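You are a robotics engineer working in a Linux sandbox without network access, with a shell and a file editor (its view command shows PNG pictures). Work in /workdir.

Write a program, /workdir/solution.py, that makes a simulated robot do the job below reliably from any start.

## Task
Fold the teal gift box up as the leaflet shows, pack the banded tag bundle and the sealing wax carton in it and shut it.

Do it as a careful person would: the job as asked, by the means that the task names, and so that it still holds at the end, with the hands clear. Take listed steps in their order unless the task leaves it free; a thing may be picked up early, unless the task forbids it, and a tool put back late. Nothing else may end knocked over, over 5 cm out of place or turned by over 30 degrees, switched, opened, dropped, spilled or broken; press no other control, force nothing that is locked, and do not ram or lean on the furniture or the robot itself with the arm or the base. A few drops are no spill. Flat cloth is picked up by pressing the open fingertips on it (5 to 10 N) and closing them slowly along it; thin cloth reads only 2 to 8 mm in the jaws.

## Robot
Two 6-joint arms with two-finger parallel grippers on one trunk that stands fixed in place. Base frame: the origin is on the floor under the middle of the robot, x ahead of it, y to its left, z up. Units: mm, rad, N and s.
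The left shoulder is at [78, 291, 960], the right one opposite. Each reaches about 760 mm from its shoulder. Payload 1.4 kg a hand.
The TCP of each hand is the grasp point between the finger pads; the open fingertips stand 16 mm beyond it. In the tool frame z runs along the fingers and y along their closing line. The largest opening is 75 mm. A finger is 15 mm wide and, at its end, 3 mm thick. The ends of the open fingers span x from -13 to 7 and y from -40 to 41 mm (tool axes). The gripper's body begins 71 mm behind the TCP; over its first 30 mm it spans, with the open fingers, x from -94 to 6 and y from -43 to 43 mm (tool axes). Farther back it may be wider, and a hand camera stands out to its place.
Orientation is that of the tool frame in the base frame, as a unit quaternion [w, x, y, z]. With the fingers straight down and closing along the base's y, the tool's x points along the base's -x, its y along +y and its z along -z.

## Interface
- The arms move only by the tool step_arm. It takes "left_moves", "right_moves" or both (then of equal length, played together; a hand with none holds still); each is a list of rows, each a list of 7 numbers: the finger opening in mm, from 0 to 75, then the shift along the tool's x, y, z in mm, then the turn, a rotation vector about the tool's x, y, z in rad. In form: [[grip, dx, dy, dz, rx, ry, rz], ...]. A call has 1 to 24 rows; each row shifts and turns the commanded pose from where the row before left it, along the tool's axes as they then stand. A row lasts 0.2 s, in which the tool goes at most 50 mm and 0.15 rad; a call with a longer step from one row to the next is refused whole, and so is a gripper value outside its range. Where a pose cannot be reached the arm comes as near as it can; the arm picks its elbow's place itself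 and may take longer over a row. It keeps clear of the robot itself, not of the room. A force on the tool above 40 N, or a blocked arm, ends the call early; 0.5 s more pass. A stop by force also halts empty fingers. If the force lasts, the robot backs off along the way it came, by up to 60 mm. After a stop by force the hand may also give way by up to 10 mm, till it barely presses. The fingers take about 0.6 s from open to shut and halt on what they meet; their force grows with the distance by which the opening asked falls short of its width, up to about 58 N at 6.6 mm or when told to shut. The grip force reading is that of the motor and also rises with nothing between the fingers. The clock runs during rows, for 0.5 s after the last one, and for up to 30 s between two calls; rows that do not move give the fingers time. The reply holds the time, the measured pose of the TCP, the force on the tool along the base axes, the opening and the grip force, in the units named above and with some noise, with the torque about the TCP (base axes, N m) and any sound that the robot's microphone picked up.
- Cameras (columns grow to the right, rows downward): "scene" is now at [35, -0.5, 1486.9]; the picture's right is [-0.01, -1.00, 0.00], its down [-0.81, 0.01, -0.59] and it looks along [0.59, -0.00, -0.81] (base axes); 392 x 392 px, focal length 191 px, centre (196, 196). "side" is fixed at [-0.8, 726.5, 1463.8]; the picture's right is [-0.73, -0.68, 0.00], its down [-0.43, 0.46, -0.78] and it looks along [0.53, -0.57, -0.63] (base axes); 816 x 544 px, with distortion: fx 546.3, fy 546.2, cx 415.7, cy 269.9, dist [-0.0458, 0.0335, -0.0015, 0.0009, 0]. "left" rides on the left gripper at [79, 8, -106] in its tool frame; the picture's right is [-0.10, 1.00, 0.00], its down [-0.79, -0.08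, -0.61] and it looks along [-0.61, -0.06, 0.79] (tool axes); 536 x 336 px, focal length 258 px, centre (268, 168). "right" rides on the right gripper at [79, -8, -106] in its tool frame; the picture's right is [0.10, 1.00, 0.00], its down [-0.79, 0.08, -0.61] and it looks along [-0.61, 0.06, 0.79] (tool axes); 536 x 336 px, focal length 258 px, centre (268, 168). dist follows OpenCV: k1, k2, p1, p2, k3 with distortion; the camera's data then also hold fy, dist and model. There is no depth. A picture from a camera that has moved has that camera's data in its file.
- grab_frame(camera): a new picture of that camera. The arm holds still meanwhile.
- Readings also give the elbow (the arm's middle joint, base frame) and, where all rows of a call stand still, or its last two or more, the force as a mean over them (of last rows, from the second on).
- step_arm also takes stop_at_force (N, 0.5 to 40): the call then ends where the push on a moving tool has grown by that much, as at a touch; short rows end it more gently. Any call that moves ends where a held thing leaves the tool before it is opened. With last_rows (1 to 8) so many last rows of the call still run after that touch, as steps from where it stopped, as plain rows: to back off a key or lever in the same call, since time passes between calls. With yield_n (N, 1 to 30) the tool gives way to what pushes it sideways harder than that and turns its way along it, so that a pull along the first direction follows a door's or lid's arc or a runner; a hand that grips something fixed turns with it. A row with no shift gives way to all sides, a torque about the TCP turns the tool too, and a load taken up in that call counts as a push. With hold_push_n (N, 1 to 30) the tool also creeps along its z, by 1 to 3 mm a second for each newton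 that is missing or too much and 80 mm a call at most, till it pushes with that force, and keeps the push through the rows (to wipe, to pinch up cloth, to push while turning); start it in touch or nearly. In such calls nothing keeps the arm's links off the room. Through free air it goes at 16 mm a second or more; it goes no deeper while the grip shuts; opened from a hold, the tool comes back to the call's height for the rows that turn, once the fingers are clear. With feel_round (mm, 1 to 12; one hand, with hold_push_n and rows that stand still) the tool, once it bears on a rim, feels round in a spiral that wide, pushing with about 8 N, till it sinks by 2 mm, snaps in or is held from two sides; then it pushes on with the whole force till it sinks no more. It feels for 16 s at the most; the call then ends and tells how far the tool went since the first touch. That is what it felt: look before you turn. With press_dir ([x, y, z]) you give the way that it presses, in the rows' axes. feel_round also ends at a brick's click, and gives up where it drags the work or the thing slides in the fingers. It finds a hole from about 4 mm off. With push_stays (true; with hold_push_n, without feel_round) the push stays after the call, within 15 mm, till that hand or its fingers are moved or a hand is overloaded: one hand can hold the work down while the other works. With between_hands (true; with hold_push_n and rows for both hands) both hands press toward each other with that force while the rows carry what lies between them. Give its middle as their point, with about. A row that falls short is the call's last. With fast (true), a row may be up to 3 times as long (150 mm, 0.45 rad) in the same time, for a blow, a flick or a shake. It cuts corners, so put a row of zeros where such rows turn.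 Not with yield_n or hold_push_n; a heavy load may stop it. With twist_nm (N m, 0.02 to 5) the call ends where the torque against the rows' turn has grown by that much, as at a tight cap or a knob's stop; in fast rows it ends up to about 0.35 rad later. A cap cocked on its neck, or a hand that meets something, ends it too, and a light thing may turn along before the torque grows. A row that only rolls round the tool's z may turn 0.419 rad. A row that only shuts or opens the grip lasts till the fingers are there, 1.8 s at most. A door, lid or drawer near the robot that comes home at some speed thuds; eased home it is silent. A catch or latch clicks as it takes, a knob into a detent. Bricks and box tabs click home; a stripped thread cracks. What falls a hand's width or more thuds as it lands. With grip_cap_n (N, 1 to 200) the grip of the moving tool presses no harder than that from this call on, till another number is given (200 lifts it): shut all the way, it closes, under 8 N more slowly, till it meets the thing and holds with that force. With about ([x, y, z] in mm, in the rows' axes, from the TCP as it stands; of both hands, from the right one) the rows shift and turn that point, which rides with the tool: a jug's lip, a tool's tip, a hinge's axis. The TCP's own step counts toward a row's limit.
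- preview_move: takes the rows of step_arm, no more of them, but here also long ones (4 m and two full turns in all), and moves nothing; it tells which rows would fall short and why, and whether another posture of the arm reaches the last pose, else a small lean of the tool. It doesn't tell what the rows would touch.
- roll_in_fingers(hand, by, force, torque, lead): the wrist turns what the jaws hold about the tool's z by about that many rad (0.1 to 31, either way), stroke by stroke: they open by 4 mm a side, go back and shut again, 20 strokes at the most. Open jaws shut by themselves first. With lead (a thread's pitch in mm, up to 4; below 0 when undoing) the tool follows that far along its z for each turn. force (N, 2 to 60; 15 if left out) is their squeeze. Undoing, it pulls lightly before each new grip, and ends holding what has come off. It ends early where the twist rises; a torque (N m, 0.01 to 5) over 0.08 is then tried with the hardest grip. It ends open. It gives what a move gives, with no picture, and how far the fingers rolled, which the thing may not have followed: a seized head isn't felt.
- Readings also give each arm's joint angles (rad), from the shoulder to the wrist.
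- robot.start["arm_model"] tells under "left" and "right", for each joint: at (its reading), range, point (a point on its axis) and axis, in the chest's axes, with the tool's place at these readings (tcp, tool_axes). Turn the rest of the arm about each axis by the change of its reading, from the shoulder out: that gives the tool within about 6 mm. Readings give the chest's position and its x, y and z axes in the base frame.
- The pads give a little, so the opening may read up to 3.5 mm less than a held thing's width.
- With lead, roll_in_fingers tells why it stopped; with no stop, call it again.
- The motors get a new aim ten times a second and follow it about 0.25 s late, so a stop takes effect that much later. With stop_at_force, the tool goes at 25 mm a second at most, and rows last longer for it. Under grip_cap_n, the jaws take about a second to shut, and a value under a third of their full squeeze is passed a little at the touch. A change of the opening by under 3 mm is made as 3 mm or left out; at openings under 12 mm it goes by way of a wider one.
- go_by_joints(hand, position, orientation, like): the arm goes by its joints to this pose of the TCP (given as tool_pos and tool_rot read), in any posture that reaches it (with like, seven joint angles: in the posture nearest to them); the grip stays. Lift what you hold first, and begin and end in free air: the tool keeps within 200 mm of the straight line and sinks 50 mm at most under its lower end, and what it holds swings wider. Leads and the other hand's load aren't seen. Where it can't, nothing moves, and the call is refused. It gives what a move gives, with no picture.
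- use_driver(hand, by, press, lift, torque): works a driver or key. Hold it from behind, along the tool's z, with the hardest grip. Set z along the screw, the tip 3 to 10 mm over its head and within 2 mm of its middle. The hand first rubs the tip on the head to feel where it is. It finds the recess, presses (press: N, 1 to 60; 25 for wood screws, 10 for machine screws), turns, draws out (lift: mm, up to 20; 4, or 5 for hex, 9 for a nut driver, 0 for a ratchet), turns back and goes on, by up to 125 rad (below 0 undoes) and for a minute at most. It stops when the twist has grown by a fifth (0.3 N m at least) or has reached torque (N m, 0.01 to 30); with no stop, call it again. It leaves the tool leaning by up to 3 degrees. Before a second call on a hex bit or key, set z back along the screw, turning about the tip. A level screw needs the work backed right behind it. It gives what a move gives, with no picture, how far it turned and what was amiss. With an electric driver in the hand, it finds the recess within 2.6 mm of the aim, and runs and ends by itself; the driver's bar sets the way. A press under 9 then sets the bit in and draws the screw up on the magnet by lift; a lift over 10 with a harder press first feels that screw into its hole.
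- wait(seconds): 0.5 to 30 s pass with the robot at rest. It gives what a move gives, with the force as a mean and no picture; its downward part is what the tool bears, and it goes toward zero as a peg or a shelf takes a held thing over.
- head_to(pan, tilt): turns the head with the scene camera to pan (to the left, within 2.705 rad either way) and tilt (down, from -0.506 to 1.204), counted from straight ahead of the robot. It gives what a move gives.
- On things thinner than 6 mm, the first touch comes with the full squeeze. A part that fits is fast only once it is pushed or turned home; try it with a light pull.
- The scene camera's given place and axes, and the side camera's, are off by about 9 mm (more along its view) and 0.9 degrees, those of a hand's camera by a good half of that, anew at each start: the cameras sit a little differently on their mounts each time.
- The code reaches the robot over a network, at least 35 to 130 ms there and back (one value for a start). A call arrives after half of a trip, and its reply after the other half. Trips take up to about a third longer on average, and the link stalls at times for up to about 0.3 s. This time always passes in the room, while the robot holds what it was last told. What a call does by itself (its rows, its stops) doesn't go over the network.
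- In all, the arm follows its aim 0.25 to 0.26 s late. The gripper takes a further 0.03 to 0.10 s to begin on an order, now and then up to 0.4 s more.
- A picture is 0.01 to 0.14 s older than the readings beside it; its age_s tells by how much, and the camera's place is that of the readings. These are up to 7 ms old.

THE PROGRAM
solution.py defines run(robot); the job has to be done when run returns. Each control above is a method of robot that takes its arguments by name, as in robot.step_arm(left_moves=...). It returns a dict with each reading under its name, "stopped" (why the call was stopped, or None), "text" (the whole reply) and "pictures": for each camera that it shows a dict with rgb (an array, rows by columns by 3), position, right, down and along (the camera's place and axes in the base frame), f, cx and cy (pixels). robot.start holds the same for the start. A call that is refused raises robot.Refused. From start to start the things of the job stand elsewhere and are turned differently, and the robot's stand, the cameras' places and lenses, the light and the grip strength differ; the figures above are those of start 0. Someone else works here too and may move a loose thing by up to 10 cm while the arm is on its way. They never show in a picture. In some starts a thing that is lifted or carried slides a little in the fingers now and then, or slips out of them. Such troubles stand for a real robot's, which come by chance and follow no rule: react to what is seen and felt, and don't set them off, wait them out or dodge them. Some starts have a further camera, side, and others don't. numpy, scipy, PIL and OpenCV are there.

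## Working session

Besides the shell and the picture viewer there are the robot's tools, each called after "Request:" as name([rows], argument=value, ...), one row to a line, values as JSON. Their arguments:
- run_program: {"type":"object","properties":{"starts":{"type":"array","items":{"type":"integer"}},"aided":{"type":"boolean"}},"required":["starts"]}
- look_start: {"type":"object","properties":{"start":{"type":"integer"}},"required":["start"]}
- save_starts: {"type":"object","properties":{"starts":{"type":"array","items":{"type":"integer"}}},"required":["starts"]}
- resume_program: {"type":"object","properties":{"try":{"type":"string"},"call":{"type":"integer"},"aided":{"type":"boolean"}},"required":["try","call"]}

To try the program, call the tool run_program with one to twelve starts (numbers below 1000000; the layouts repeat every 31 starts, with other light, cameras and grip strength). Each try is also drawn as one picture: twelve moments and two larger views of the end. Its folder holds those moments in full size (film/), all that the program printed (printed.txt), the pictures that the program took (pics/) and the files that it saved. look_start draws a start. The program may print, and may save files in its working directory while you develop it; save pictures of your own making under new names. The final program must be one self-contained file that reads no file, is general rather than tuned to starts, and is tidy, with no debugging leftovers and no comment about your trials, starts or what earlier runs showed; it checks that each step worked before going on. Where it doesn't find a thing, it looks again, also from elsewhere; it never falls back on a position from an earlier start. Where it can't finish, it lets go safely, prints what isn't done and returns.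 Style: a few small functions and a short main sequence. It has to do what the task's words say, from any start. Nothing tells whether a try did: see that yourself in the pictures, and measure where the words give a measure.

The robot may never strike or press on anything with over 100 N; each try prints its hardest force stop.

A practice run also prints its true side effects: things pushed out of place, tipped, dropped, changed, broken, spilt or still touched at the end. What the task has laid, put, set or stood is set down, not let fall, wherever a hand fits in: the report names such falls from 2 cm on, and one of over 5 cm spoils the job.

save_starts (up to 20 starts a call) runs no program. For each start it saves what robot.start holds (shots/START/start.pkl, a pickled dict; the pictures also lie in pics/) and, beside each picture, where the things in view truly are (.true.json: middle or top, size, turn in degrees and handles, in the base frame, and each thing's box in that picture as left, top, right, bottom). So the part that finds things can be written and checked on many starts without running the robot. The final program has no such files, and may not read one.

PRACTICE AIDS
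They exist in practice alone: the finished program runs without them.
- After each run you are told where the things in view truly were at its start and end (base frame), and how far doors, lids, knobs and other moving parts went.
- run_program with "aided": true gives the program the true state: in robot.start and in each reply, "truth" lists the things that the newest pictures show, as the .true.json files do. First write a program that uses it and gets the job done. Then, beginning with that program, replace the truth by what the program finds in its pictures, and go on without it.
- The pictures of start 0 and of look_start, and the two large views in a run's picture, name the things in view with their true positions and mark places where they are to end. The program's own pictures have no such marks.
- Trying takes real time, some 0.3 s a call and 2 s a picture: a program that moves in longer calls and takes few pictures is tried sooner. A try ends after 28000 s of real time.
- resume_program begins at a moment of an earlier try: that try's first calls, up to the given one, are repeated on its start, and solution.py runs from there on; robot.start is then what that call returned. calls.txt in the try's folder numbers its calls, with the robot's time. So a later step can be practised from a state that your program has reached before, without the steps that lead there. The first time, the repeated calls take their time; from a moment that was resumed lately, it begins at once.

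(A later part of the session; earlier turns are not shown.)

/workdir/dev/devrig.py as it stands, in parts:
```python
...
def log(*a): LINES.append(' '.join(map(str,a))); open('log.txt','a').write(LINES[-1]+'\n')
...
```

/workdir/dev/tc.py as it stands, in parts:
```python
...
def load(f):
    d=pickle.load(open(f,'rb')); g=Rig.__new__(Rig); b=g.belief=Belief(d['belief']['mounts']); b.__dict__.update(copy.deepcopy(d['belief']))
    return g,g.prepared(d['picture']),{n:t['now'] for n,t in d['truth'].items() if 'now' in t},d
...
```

Request:
run_program(starts=[14,0,27], aided=true)

```text
start 14: the program ran to its end; ended at 71 s after 46 calls; force stops 0; side effects: none; picture: runs/066_start14/film.png
truly, at the start (base frame, mm): teal gift box middle [499.0, 108.0, 751.0], turned 5.0 degrees; banded tag bundle middle [751.0, -150.0, 764.0], turned 80.0 degrees; teal gift box inside top [499.0, 109.0, 753.0], turned 5.0 degrees; sealing wax carton middle [653.0, -127.0, 764.0], turned 73.0 degrees; teal gift box left side middle [380.0, 98.0, 751.0], turned to 0.0 degrees (shut 90.0, open 0.0); teal gift box left back ear middle [371.0, 210.0, 751.0], turned to 0.0 degrees (shut 90.0, open 0.0); teal gift box left front ear middle [389.0, -14.0, 751.0], turned to -0.0 degrees (shut 90.0, open 0.0); teal gift box left lid wing middle [373.0, 321.0, 751.0], turned to 0.0 degrees (shut 90.0, open 0.0); teal gift box back wall middle [490.0, 220.0, 751.0], turned to -0.0 degrees (shut 90.0, open 0.0); teal gift box inner wall middle [513.0, -61.0, 751.0], turned to -0.0 degrees (shut 90.0, open 0.0); teal gift box wall top middle [511.0, -33.0, 751.0], turned to -0.0 degrees (shut 90.0, open 0.0); teal gift box front wall middle [508.0, -4.0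, 751.0], turned to -0.0 degrees (shut 90.0, open 0.0); teal gift box lid middle [482.0, 326.0, 751.0], turned to 0.0 degrees (shut 90.0, open 0.0); teal gift box right side middle [619.0, 117.0, 751.0], turned to 0.0 degrees (shut 90.0, open 0.0); teal gift box right back ear middle [610.0, 229.0, 751.0], turned to 0.0 degrees (shut 90.0, open 0.0); teal gift box right front ear middle [627.0, 5.0, 751.0], turned to -0.0 degrees (shut 90.0, open 0.0)
truly, at the end (base frame, mm): teal gift box middle [499.0, 108.0, 751.0], turned 5.0 degrees; banded tag bundle middle [617.0, -189.0, 764.0], turned 79.0 degrees; teal gift box inside top [499.0, 109.0, 753.0], turned 5.0 degrees; sealing wax carton middle [558.0, -142.0, 761.0], turned 67.0 degrees; teal gift box left lid wing middle [373.0, 321.0, 751.0], turned to 0.0 degrees (shut 90.0, open 0.0); teal gift box lid flap middle [474.0, 428.0, 751.0], turned to 0.0 degrees (shut 90.0, open 0.0); teal gift box lid middle [482.0, 326.0, 751.0], turned to 0.0 degrees (shut 90.0, open 0.0); teal gift box left back ear middle [371.0, 210.0, 751.0], turned to 0.0 degrees (shut 90.0, open 0.0); teal gift box back wall middle [490.0, 220.0, 751.0], turned to -0.0 degrees (shut 90.0, open 0.0); teal gift box right lid wing middle [591.0, 338.0, 751.0], turned to 0.0 degrees (shut 90.0, open 0.0)
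truly, parts that move: teal gift box left side turns from 90 (shut) to 0 (open) degrees: 0 at the start, 0 to 0 on the way, 0 at the end; teal gift box left back ear turns from 90 (shut) to 0 (open) degrees: 0 at the start, 0 to 0 on the way, 0 at the end; teal gift box left front ear turns from 90 (shut) to 0 (open) degrees: -0 at the start, -0 to -0 on the way, -0 at the end; teal gift box left lid wing turns from 90 (shut) to 0 (open) degrees: 0 at the start, 0 to 0 on the way, 0 at the end; teal gift box back wall turns from 90 (shut) to 0 (open) degrees: -0 at the start, -0 to -0 on the way, -0 at the end; teal gift box inner wall turns from 90 (shut) to 0 (open) degrees: -0 at the start, -0 to -0 on the way, -0 at the end; teal gift box wall top turns from 90 (shut) to 0 (open) degrees: -0 at the start, -0 to -0 on the way, -0 at the end; teal gift box front wall turns from 90 (shut) to 0 (open) degrees: -0 at the start, -0 to -0 on the way, -0 at the end
real 159 sim 71

start 0: the program ran to its end; ended at 54 s after 38 calls; force stops 0; side effects: none; picture: runs/066_start0/film.png
truly, at the start (base frame, mm): teal gift box middle [488.0, 198.0, 751.0], turned -12.0 degrees; banded tag bundle middle [687.0, -248.0, 764.0], turned 28.0 degrees; teal gift box inside top [488.0, 200.0, 753.0], turned -12.0 degrees; sealing wax carton middle [644.0, -157.0, 764.0], turned 21.0 degrees; teal gift box left front ear middle [347.0, 113.0, 751.0], turned to -0.0 degrees (shut 90.0, open 0.0); teal gift box left side middle [371.0, 223.0, 751.0], turned to -0.0 degrees (shut 90.0, open 0.0); teal gift box front wall middle [464.0, 88.0, 751.0], turned to -0.0 degrees (shut 90.0, open 0.0); teal gift box wall top middle [458.0, 60.0, 751.0],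 turned to -0.0 degrees (shut 90.0, open 0.0); teal gift box inner wall middle [452.0, 32.0, 751.0], turned to 0.0 degrees (shut 90.0, open 0.0); teal gift box left back ear middle [394.0, 332.0, 751.0], turned to 0.0 degrees (shut 90.0, open 0.0); teal gift box back wall middle [511.0, 308.0, 751.0], turned to 0.0 degrees (shut 90.0, open 0.0); teal gift box right front ear middle [581.0, 63.0, 751.0], turned to -0.0 degrees (shut 90.0, open 0.0); teal gift box right side middle [605.0, 173.0, 751.0], turned to 0.0 degrees (shut 90.0, open 0.0); teal gift box left lid wing middle [428.0, 439.0, 751.0], turned to 0.0 degrees (shut 90.0, open 0.0); teal gift box lid middle [534.0, 412.0, 751.0], turned to 0.0 degrees (shut 90.0, open 0.0); teal gift box right back ear middle [628.0, 282.0, 751.0], turned to 0.0 degrees (shut 90.0, open 0.0)
truly, at the end (base frame, mm): teal gift box middle [488.0, 198.0, 751.0], turned -12.0 degrees; banded tag bundle middle [585.0, -262.0, 762.0], turned 27.0 degrees; teal gift box inside top [488.0, 200.0, 753.0], turned -12.0 degrees; sealing wax carton middle [644.0, -157.0, 764.0], turned 21.0 degrees; teal gift box left lid wing middle [428.0, 439.0, 751.0], turned to 0.0 degrees (shut 90.0, open 0.0); teal gift box left back ear middle [394.0, 332.0, 751.0], turned to 0.0 degrees (shut 90.0, open 0.0); teal gift box lid middle [534.0, 412.0, 751.0], turned to 0.0 degrees (shut 90.0, open 0.0); teal gift box lid flap middle [555.0, 512.0, 751.0], turned to -0.0 degrees (shut 90.0, open 0.0); teal gift box left side middle [371.0, 223.0, 751.0], turned to -0.0 degrees (shut 90.0, open 0.0); teal gift box back wall middle [511.0, 308.0, 751.0], turned to 0.0 degrees (shut 90.0, open 0.0)
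truly, parts that move: teal gift box left front ear turns from 90 (shut) to 0 (open) degrees: -0 at the start, -0 to -0 on the way, -0 at the end; teal gift box left side turns from 90 (shut) to 0 (open) degrees: -0 at the start, -0 to -0 on the way, -0 at the end; teal gift box front wall turns from 90 (shut) to 0 (open) degrees: -0 at the start, -0 to -0 on the way, -0 at the end; teal gift box wall top turns from 90 (shut) to 0 (open) degrees: -0 at the start, -0 to -0 on the way, -0 at the end; teal gift box inner wall turns from 90 (shut) to 0 (open) degrees: 0 at the start, 0 to 0 on the way, 0 at the end; teal gift box left back ear turns from 90 (shut) to 0 (open) degrees: 0 at the start, 0 to 0 on the way, 0 at the end; teal gift box back wall turns from 90 (shut) to 0 (open) degrees: 0 at the start, 0 to 0 on the way, 0 at the end; teal gift box right front ear turns from 90 (shut) to 0 (open) degrees: -0 at the start, -0 to -0 on the way, -0 at the end
real 121 sim 54

start 27: the program ran to its end; ended at 48 s after 33 calls; force stops 2, the hardest at 40 N; side effects: none; picture: runs/066_start27/film.png
truly, at the start (base frame, mm): teal gift box middle [520.0, 132.0, 751.0], turned 34.0 degrees; banded tag bundle middle [654.0, -155.0, 764.0], turned 100.0 degrees; teal gift box inside top [519.0, 133.0, 753.0], turned 34.0 degrees; sealing wax carton middle [554.0, -168.0, 764.0], turned 93.0 degrees; teal gift box lid flap middle [340.0, 399.0, 751.0], turned to 0.0 degrees (shut 90.0, open 0.0); teal gift box lid middle [398.0, 314.0, 751.0], turned to -0.0 degrees (shut 90.0, open 0.0); teal gift box left lid wing middle [305.0, 255.0, 751.0], turned to 0.0 degrees (shut 90.0, open 0.0); teal gift box right lid wing middle [487.0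, 378.0, 751.0], turned to 0.0 degrees (shut 90.0, open 0.0); teal gift box back wall middle [458.0, 225.0, 751.0], turned to -0.0 degrees (shut 90.0, open 0.0); teal gift box left back ear middle [359.0, 158.0, 751.0], turned to 0.0 degrees (shut 90.0, open 0.0); teal gift box right back ear middle [557.0, 292.0, 751.0], turned to 0.0 degrees (shut 90.0, open 0.0)
truly, at the end (base frame, mm): teal gift box middle [520.0, 132.0, 751.0], turned 34.0 degrees; banded tag bundle middle [586.0, -175.0, 764.0], turned 92.0 degrees; teal gift box inside top [519.0, 133.0, 753.0], turned 34.0 degrees; sealing wax carton middle [538.0, -171.0, 764.0], turned 95.0 degrees; teal gift box lid flap middle [340.0, 399.0, 751.0], turned to 0.0 degrees (shut 90.0, open 0.0); teal gift box lid middle [398.0, 314.0, 751.0], turned to -0.0 degrees (shut 90.0, open 0.0); teal gift box left lid wing middle [305.0, 255.0, 751.0], turned to 0.0 degrees (shut 90.0, open 0.0); teal gift box right lid wing middle [487.0, 378.0, 751.0], turned to 0.0 degrees (shut 90.0, open 0.0); teal gift box back wall middle [458.0, 225.0, 751.0], turned to -0.0 degrees (shut 90.0, open 0.0); teal gift box left back ear middle [359.0, 158.0, 751.0], turned to 0.0 degrees (shut 90.0, open 0.0); teal gift box right back ear middle [557.0, 292.0, 751.0], turned to 0.0 degrees (shut 90.0, open 0.0)
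truly, parts that move: teal gift box lid flap turns from 90 (shut) to 0 (open) degrees: 0 at the start, 0 to 0 on the way, 0 at the end; teal gift box lid turns from 90 (shut) to 0 (open) degrees: -0 at the start, -0 to -0 on the way, -0 at the end; teal gift box left lid wing turns from 90 (shut) to 0 (open) degrees: 0 at the start, 0 to 0 on the way, 0 at the end; teal gift box right lid wing turns from 90 (shut) to 0 (open) degrees: 0 at the start, 0 to 0 on the way, 0 at the end; teal gift box back wall turns from 90 (shut) to 0 (open) degrees: -0 at the start, -0 to -0 on the way, -0 at the end; teal gift box left back ear turns from 90 (shut) to 0 (open) degrees: 0 at the start, 0 to 0 on the way, 0 at the end; teal gift box right back ear turns from 90 (shut) to 0 (open) degrees: 0 at the start, 0 to 0 on the way, 0 at the end; teal gift box left front ear turns from 90 (shut) to 0 (open) degrees: -0 at the start, -0 to -0 on the way, -0 at the end
real 110 sim 48
```

Request:
run_program(starts=[4,17,19], aided=true)

```text
start 4: the program ran to its end; ended at 51 s after 33 calls; force stops 0; side effects: none; picture: runs/067_start4/film.png
truly, at the start (base frame, mm): teal gift box middle [383.0, 219.0, 751.0], turned 9.0 degrees; banded tag bundle middle [605.0, -25.0, 764.0], turned 137.0 degrees; teal gift box inside top [382.0, 221.0, 753.0], turned 9.0 degrees; sealing wax carton middle [533.0, -95.0, 764.0], turned 130.0 degrees; teal gift box left side middle [264.0, 201.0, 751.0], turned to 0.0 degrees (shut 90.0, open 0.0); teal gift box front wall middle [399.0, 108.0, 751.0], turned to -0.0 degrees (shut 90.0, open 0.0); teal gift box left front ear middle [281.0, 90.0, 751.0], turned to -0.0 degrees (shut 90.0, open 0.0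); teal gift box back wall middle [366.0, 330.0, 751.0], turned to -0.0 degrees (shut 90.0, open 0.0); teal gift box left back ear middle [248.0, 311.0, 751.0], turned to 0.0 degrees (shut 90.0, open 0.0); teal gift box wall top middle [404.0, 79.0, 751.0], turned to -0.0 degrees (shut 90.0, open 0.0); teal gift box right side middle [501.0, 237.0, 751.0], turned to 0.0 degrees (shut 90.0, open 0.0); teal gift box inner wall middle [408.0, 51.0, 751.0], turned to -0.0 degrees (shut 90.0, open 0.0); teal gift box right front ear middle [518.0, 126.0, 751.0], turned to -0.0 degrees (shut 90.0, open 0.0); teal gift box right back ear middle [484.0, 347.0, 751.0], turned to 0.0 degrees (shut 90.0, open 0.0); teal gift box lid middle [350.0, 436.0, 751.0], turned to 0.0 degrees (shut 90.0, open 0.0); teal gift box left lid wing middle [241.0, 423.0, 751.0], turned to 0.0 degrees (shut 90.0, open 0.0)
truly, at the end (base frame, mm): teal gift box middle [383.0, 219.0, 751.0], turned 9.0 degrees; banded tag bundle middle [538.0, -62.0, 764.0], turned 135.0 degrees; teal gift box inside top [382.0, 221.0, 753.0], turned 9.0 degrees; sealing wax carton middle [516.0, -105.0, 764.0], turned 135.0 degrees; teal gift box left lid wing middle [241.0, 423.0, 751.0], turned to 0.0 degrees (shut 90.0, open 0.0); teal gift box lid flap middle [334.0, 537.0, 751.0], turned to 0.0 degrees (shut 90.0, open 0.0); teal gift box lid middle [350.0, 436.0, 751.0], turned to 0.0 degrees (shut 90.0, open 0.0); teal gift box left back ear middle [248.0, 311.0, 751.0], turned to 0.0 degrees (shut 90.0, open 0.0); teal gift box right lid wing middle [457.0, 455.0, 751.0], turned to 0.0 degrees (shut 90.0, open 0.0); teal gift box back wall middle [366.0, 330.0, 751.0], turned to -0.0 degrees (shut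 90.0, open 0.0); teal gift box right back ear middle [484.0, 347.0, 751.0], turned to 0.0 degrees (shut 90.0, open 0.0); teal gift box left side middle [264.0, 201.0, 751.0], turned to 0.0 degrees (shut 90.0, open 0.0); teal gift box right side middle [501.0, 237.0, 751.0], turned to 0.0 degrees (shut 90.0, open 0.0)
truly, parts that move: teal gift box left side turns from 90 (shut) to 0 (open) degrees: 0 at the start, 0 to 0 on the way, 0 at the end; teal gift box front wall turns from 90 (shut) to 0 (open) degrees: -0 at the start, -0 to -0 on the way, -0 at the end; teal gift box left front ear turns from 90 (shut) to 0 (open) degrees: -0 at the start, -0 to -0 on the way, -0 at the end; teal gift box back wall turns from 90 (shut) to 0 (open) degrees: -0 at the start, -0 to -0 on the way, -0 at the end; teal gift box left back ear turns from 90 (shut) to 0 (open) degrees: 0 at the start, 0 to 0 on the way, 0 at the end; teal gift box wall top turns from 90 (shut) to 0 (open) degrees: -0 at the start, -0 to -0 on the way, -0 at the end; teal gift box right side turns from 90 (shut) to 0 (open) degrees: 0 at the start, 0 to 0 on the way, 0 at the end; teal gift box inner wall turns from 90 (shut) to 0 (open) degrees: -0 at the start, -0 to -0 on the way, -0 at the end
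real 125 sim 50

start 17: the program ran to its end; ended at 49 s after 33 calls; force stops 0; side effects: none; picture: runs/067_start17/film.png
truly, at the start (base frame, mm): teal gift box middle [442.0, 141.0, 751.0], turned -17.0 degrees; banded tag bundle middle [632.0, -139.0, 764.0], turned 120.0 degrees; teal gift box inside top [443.0, 143.0, 753.0], turned -17.0 degrees; sealing wax carton middle [543.0, -184.0, 764.0], turned 113.0 degrees; teal gift box left side middle [328.0, 177.0, 751.0], turned to 0.0 degrees (shut 90.0, open 0.0); teal gift box left front ear middle [295.0, 70.0, 751.0], turned to -0.0 degrees (shut 90.0, open 0.0); teal gift box left back ear middle [362.0, 284.0, 751.0], turned to 0.0 degrees (shut 90.0, open 0.0); teal gift box front wall middle [409.0, 34.0, 751.0], turned to -0.0 degrees (shut 90.0, open 0.0); teal gift box wall top middle [400.0, 7.0, 751.0], turned to -0.0 degrees (shut 90.0, open 0.0); teal gift box back wall middle [476.0, 249.0, 751.0], turned to -0.0 degrees (shut 90.0, open 0.0); teal gift box inner wall middle [392.0, -20.0, 751.0], turned to -0.0 degrees (shut 90.0, open 0.0); teal gift box left lid wing middle [405.0, 387.0, 751.0], turned to 0.0 degrees (shut 90.0, open 0.0); teal gift box right side middle [557.0, 106.0, 751.0], turned to 0.0 degrees (shut 90.0, open 0.0); teal gift box right front ear middle [523.0, -2.0, 751.0], turned to -0.0 degrees (shut 90.0, open 0.0); teal gift box lid middle [508.0, 351.0, 751.0], turned to 0.0 degrees (shut 90.0, open 0.0); teal gift box right back ear middle [590.0, 212.0, 751.0], turned to 0.0 degrees (shut 90.0, open 0.0)
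truly, at the end (base frame, mm): teal gift box middle [442.0, 141.0, 751.0], turned -17.0 degrees; banded tag bundle middle [555.0, -158.0, 764.0], turned 118.0 degrees; teal gift box inside top [443.0, 143.0, 753.0], turned -17.0 degrees; sealing wax carton middle [521.0, -190.0, 764.0], turned 118.0 degrees; teal gift box left lid wing middle [405.0, 387.0, 751.0], turned to 0.0 degrees (shut 90.0, open 0.0); teal gift box left back ear middle [362.0, 284.0, 751.0], turned to 0.0 degrees (shut 90.0, open 0.0); teal gift box lid flap middle [539.0, 448.0, 751.0], turned to 0.0 degrees (shut 90.0, open 0.0); teal gift box lid middle [508.0, 351.0, 751.0], turned to 0.0 degrees (shut 90.0, open 0.0); teal gift box left side middle [328.0, 177.0, 751.0], turned to 0.0 degrees (shut 90.0, open 0.0); teal gift box back wall middle [476.0, 249.0, 751.0], turned to -0.0 degrees (shut 90.0, open 0.0)
truly, parts that move: teal gift box left side turns from 90 (shut) to 0 (open) degrees: 0 at the start, 0 to 0 on the way, 0 at the end; teal gift box left front ear turns from 90 (shut) to 0 (open) degrees: -0 at the start, -0 to -0 on the way, -0 at the end; teal gift box left back ear turns from 90 (shut) to 0 (open) degrees: 0 at the start, 0 to 0 on the way, 0 at the end; teal gift box front wall turns from 90 (shut) to 0 (open) degrees: -0 at the start, -0 to -0 on the way, -0 at the end; teal gift box wall top turns from 90 (shut) to 0 (open) degrees: -0 at the start, -0 to -0 on the way, -0 at the end; teal gift box back wall turns from 90 (shut) to 0 (open) degrees: -0 at the start, -0 to -0 on the way, -0 at the end; teal gift box inner wall turns from 90 (shut) to 0 (open) degrees: -0 at the start, -0 to -0 on the way, -0 at the end; teal gift box left lid wing turns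 from 90 (shut) to 0 (open) degrees: 0 at the start, 0 to 0 on the way, 0 at the end
real 124 sim 49

start 19: the program ran to its end; ended at 57 s after 38 calls; force stops 0; side effects: none; picture: runs/067_start19/film.png
truly, at the start (base frame, mm): teal gift box middle [483.0, 162.0, 751.0], turned 39.0 degrees; banded tag bundle middle [586.0, -178.0, 764.0], turned -122.0 degrees; teal gift box inside top [482.0, 163.0, 753.0], turned 39.0 degrees; sealing wax carton middle [668.0, -235.0, 764.0], turned -129.0 degrees; teal gift box lid flap middle [282.0, 414.0, 751.0], turned to 0.0 degrees (shut 90.0, open 0.0); teal gift box lid middle [346.0, 333.0, 751.0], turned to -0.0 degrees (shut 90.0, open 0.0); teal gift box right lid wing middle [430.0, 404.0, 751.0], turned to 0.0 degrees (shut 90.0, open 0.0); teal gift box left lid wing middle [259.0, 268.0, 751.0], turned to 0.0 degrees (shut 90.0, open 0.0); teal gift box back wall middle [413.0, 250.0, 751.0], turned to -0.0 degrees (shut 90.0, open 0.0); teal gift box right back ear middle [507.0, 324.0, 751.0], turned to 0.0 degrees (shut 90.0, open 0.0); teal gift box left back ear middle [320.0, 175.0, 751.0], turned to 0.0 degrees (shut 90.0, open 0.0)
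truly, at the end (base frame, mm): teal gift box middle [483.0, 162.0, 751.0], turned 39.0 degrees; banded tag bundle middle [579.0, -175.0, 764.0], turned -129.0 degrees; teal gift box inside top [482.0, 163.0, 753.0], turned 39.0 degrees; sealing wax carton middle [585.0, -248.0, 764.0], turned -129.0 degrees; teal gift box lid flap middle [282.0, 414.0, 751.0], turned to 0.0 degrees (shut 90.0, open 0.0); teal gift box lid middle [346.0, 333.0, 751.0], turned to -0.0 degrees (shut 90.0, open 0.0); teal gift box right lid wing middle [430.0, 404.0, 751.0], turned to 0.0 degrees (shut 90.0, open 0.0); teal gift box left lid wing middle [259.0, 268.0, 751.0], turned to 0.0 degrees (shut 90.0, open 0.0); teal gift box back wall middle [413.0, 250.0, 751.0], turned to -0.0 degrees (shut 90.0, open 0.0); teal gift box right back ear middle [507.0, 324.0, 751.0], turned to 0.0 degrees (shut 90.0, open 0.0); teal gift box left back ear middle [320.0, 175.0, 751.0], turned to 0.0 degrees (shut 90.0, open 0.0)
truly, parts that move: teal gift box lid flap turns from 90 (shut) to 0 (open) degrees: 0 at the start, 0 to 0 on the way, 0 at the end; teal gift box lid turns from 90 (shut) to 0 (open) degrees: -0 at the start, -0 to -0 on the way, -0 at the end; teal gift box right lid wing turns from 90 (shut) to 0 (open) degrees: 0 at the start, 0 to 0 on the way, 0 at the end; teal gift box left lid wing turns from 90 (shut) to 0 (open) degrees: 0 at the start, 0 to 0 on the way, 0 at the end; teal gift box back wall turns from 90 (shut) to 0 (open) degrees: -0 at the start, -0 to -0 on the way, -0 at the end; teal gift box right back ear turns from 90 (shut) to 0 (open) degrees: 0 at the start, 0 to 0 on the way, 0 at the end; teal gift box left back ear turns from 90 (shut) to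 0 (open) degrees: 0 at the start, 0 to 0 on the way, 0 at the end; teal gift box left front ear turns from 90 (shut) to 0 (open) degrees: -0 at the start, -0 to -0 on the way, -0 at the end
real 149 sim 57
```

```bash
cd /workdir; for d in $(ls -d runs/06[67]_*); do echo "=== $d $(stat -c %y $d/log.txt | cut -c12-19)"; awk '/MARK survey/{p=1} p{print}' $d/log.txt | cut -c1-170; done
```

```text
=== runs/066_start0 22:07:43
16 20s MARK survey 
17 20s far [615, 638] 
  > draw_nearer r le30 ro90 s0.08 c0.01 pair0.08
20 26s locate bundle r 0.27 [684 -271 28] true[687 -248 764 28] 
21 31s   r down+draw+free e[-0 -1 -0] g0/41   bundle[581 -261 761 26]
23 33s DRAWN True [615, 527] 
  > dr r fl0 sk0 ti0 pi-20 s0.10 c0.01 pair0.10
26 38s locate bundle r 0.33 [573 -285 28] true[581 -261 761 26] 
26 38s locate carton r 0.18 [645 -179 20] true[644 -157 764 21] 
28 40s   r above+down e[-2 -2 0] g72/0   
29 43s   r grip e[-4 -3 -4] g48/14   bundle[581 -263 761 28]
31 44s   r lift e[-5 -3 -7] g48/14   bundle[580 -263 833 28]
34 49s T False bundle[585 -262 762 27]
=== runs/066_start14 22:08:21
16 21s MARK survey 
17 21s far [623, 707] 
  > draw_nearer r le50 ro90 s0.05 c0.03 pair0.05
20 27s locate bundle r 0.20 [751 -160 -102] true[751 -150 764 80] 
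22 33s   r down+draw+free e[-1 -1 -2] g0/42   bundle[738 -156 764 77] carton[558 -142 761 67] board[694 -142 753 75]
24 36s DRAWN True [524, 695] 
  > draw_nearer r le45 ro90 s0.06 c0.02 pair0.06
27 41s locate bundle r 0.20 [738 -166 76] true[738 -156 764 77] 
29 47s   r down+draw+free e[-1 -2 -2] g0/39   bundle[609 -187 764 76]
31 50s DRAWN True [524, 557] 
  > dr r fl0 sk0 ti0 pi-40 s0.09 c0.02 pair0.09
34 55s locate bundle r 0.34 [608 -202 76] true[609 -187 764 76] 
34 55s locate carton r 0.23 [558 -151 68] true[558 -142 761 67] 
36 57s   r above+down e[-1 -2 -0] g72/0   
37 59s   r grip e[-2 -2 -3] g48/13   bundle[614 -188 765 79]
39 61s   r lift e[-1 -2 -5] g48/13   bundle[615 -188 838 79]
42 66s T False bundle[617 -189 764 79]
=== runs/066_start27 22:07:29
15 18s MARK survey 
16 18s far [501, 599] 
  > draw_nearer r le20 ro90 s0.09 c0.01 pair0.09
19 23s locate bundle r 0.21 [644 -184 -82] true[654 -155 764 100] 
20 28s   r down+draw+free e[-2 -1 0] g0/35   bundle[584 -176 764 96] carton[538 -171 764 96]
22 30s DRAWN True [484, 526] 
  > dr r fl0 sk0 ti0 pi-30 s0.10 c0.01 pair0.10
25 36s locate bundle r 0.23 [575 -205 94] true[584 -176 764 96] 
25 36s locate carton r 0.21 [527 -189 -88] true[538 -171 764 96] 
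   UNREACHABLE right -0.14 [0.11 1.33 0.23 1.49 1.04 -1.53]
27 38s   r above+down e[25 -13 49] g72/0   bundle[589 -175 774 93]
   UNREACHABLE right -0.14 [0.11 1.34 0.23 1.49 1.04 -1.53]
   !28 stopped: stopped in row 4 (right hand): the force on the tool passed its limit at 40 N (t
   UNREACHABLE right -0.14 [0.11 1.34 0.23 1.49 1.04 -1.53]
   !29 stopped: stopped in row 4 (right hand): the force on the tool passed its limit at 40 N (t
29 42s T False bundle[586 -175 764 92]
=== runs/067_start17 22:11:15
15 20s MARK survey 
16 20s far [508, 609] 
  > draw_nearer r le25 ro-90 s0.09 c0.01 pair0.09
19 25s locate bundle r 0.23 [639 -139 -58] true[632 -139 764 120] 
20 30s   r down+draw+free e[0 -1 -2] g0/38   bundle[555 -158 764 118] carton[521 -190 764 118]
22 32s DRAWN True [484, 980] 
  > draw_nearer r le20 ro-90 s-0.93 c0.01 pair-0.93
23 32s DRAWN False [484, 529] 
  > dr r fl0 sk0 ti0 pi-30 s0.10 c0.01 pair0.10
26 39s locate bundle r 0.21 [569 -159 -60] true[555 -158 764 118] 
26 39s locate carton r 0.26 [527 -188 -60] true[521 -190 764 118] 
   UNREACHABLE right -0.13 [0.36 1.33 0.24 1.51 2.08 1.35]
28 42s   r above+down e[0 -2 12] g72/0   
   UNREACHABLE right -0.08 [0.36 1.29 0.33 1.46 2.08 1.35]
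29 44s T False 
   UNREACHABLE right -0.05 [0.36 1.28 0.41 1.42 2.08 1.35]
=== runs/067_start19 22:11:37
16 21s MARK survey 
17 21s far [616, 547] 
  > draw_nearer r le25 ro90 s0.08 c0.01 pair0.08
20 27s locate carton r 0.35 [669 -239 52] true[668 -235 764 -129] 
21 32s   r down+draw+free e[-2 3 -1] g0/36   bundle[580 -175 764 -129] carton[578 -248 764 -131]
23 34s DRAWN True [524, 543] 
  > dr r fl0 sk0 ti0 pi-20 s0.10 c0.01 pair0.10
26 40s locate carton r 0.31 [579 -253 52] true[578 -248 764 -131] 
26 40s locate bundle r 0.17 [583 -176 52] true[580 -175 764 -129] 
28 42s   r above+down e[-3 -4 2] g66/0   
29 45s   r grip e[-4 -1 -2] g41/12   carton[580 -249 765 -128]
31 46s   r lift e[-4 -2 -6] g41/11   carton[580 -249 837 -128]
34 51s T False carton[585 -248 764 -129]
=== runs/067_start4 22:11:13
16 22s MARK survey 
17 22s far [514, 614] 
  > draw_nearer r le25 ro90 s0.08 c0.01 pair0.08
20 28s locate bundle r 0.22 [606 -46 -42] true[605 -25 764 137] 
21 32s   r down+draw+free e[1 -2 -3] g0/42   bundle[537 -62 764 135] carton[516 -105 764 135]
23 35s DRAWN True [493, 538] 
  > dr r fl0 sk0 ti0 pi-30 s0.10 c0.01 pair0.10
26 41s locate bundle r 0.28 [535 -84 -44] true[537 -62 764 135] 
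26 41s locate carton r 0.26 [510 -123 -46] true[516 -105 764 135] 
28 43s   r above+down e[2 0 11] g72/0   
29 45s T False 
```

```bash
cd /workdir; python3 - <<'EOF'
import pickle,numpy as np
for d in ('runs/066_start27','runs/067_start17'):
    L=pickle.load(open(d+'/log.pkl','rb'))
    for n,name,kw,r,a in L:
        if 24<=n<=31 and name=='step_arm':
            print(d[-2:],n,len(kw.get('right_moves',[])),r['right_tool_pos'],r['right_joint angles'],r['right_elbow'],r['right_wrist_force'],str(r['stopped'])[:200])
EOF
grep -n "def joints" -A8 src/c_see.py
```

```text
27 24 1 [586.1, -182.7, 849.8] [0.143, 0.913, 0.0, 1.052, 0.827, 1.107, -0.99] [287.0, -267.0, 1121.2] [-4.1, 0.0, 1.2] None
27 26 9 [624.4, -188.8, 835.4] [0.106, 1.251, 0.0, 0.459, 1.206, 1.012, -1.531] [328.9, -270.8, 1043.1] [-7.6, -0.9, 9.1] None
27 28 4 [602.6, -193.4, 800.6] [0.101, 1.279, 0.0, 0.524, 1.223, 1.009, -1.527] [332.1, -273.0, 1036.2] [4.9, 0.4, -1.5] stopped in row 4 (right hand): the force on the tool passed its limit at 40 N (the readings are from after the stop); the commanded pose is now the measured one
27 29 4 [603.1, -191.7, 805.2] [0.113, 1.276, 0.0, 0.51, 1.234, 1.04, -1.529] [330.9, -269.1, 1037.0] [-16.4, -1.1, -2.4] stopped in row 4 (right hand): the force on the tool passed its limit at 40 N (the readings are from after the stop); the commanded pose is now the measured one
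27 30 0 [601.7, -191.9, 800.5] [0.113, 1.286, 0.0, 0.504, 1.239, 1.04, -1.529] [332.2, -269.0, 1033.9] [-5.1, -1.0, -1.6] None
27 31 2 [602.0, -191.4, 798.2] [0.115, 1.29, 0.0, 0.508, 1.232, 1.042, -1.529] [332.0, -269.1, 1033.0] [8.6, 0.3, -0.3] None
17 24 10 [555.6, -158.2, 842.0] [0.349, 0.909, 0.0, 1.066, 0.894, 1.986, 0.869] [275.1, -222.0, 1122.1] [-5.6, -2.1, 0.1] None
17 25 1 [556.3, -158.4, 839.9] [0.349, 0.911, 0.0, 1.075, 0.881, 1.988, 0.869] [275.1, -222.0, 1122.1] [-0.9, -0.5, 1.1] None
17 27 9 [567.1, -155.7, 788.8] [0.361, 1.234, 0.0, 0.651, 1.197, 2.08, 1.347] [312.1, -205.1, 1047.2] [-4.7, -1.4, 5.1] None
17 29 4 [561.5, -157.0, 824.5] [0.361, 1.293, 0.0, 0.387, 1.436, 2.082, 1.346] [316.0, -202.9, 1031.9] [4.5, 0.1, -2.0] None
17 30 0 [564.7, -156.6, 828.4] [0.361, 1.278, 0.0, 0.407, 1.419, 2.082, 1.346] [315.1, -204.2, 1037.0] [4.5, 0.9, -1.2] None
17 31 2 [564.4, -157.9, 831.5] [0.36, 1.236, 0.0, 0.476, 1.382, 2.082, 1.346] [311.9, -205.0, 1046.9] [-10.8, -4.7, -0.3] None
261:    def joints(self, hand, T):
262-        """The joint readings at which the tool truly has that pose."""
263-        offsets, sag, tool, base = self.errors(hand)
264-        q = backward(hand, inv(base) @ T @ inv(tool)) - offsets
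265-        return q - weight_torques(hand, q) @ sag
266-
267-    def camera(self, picture, x=None):
268-        x = self.x if x is None else x
269-        if picture['name'] == 'scene':
```

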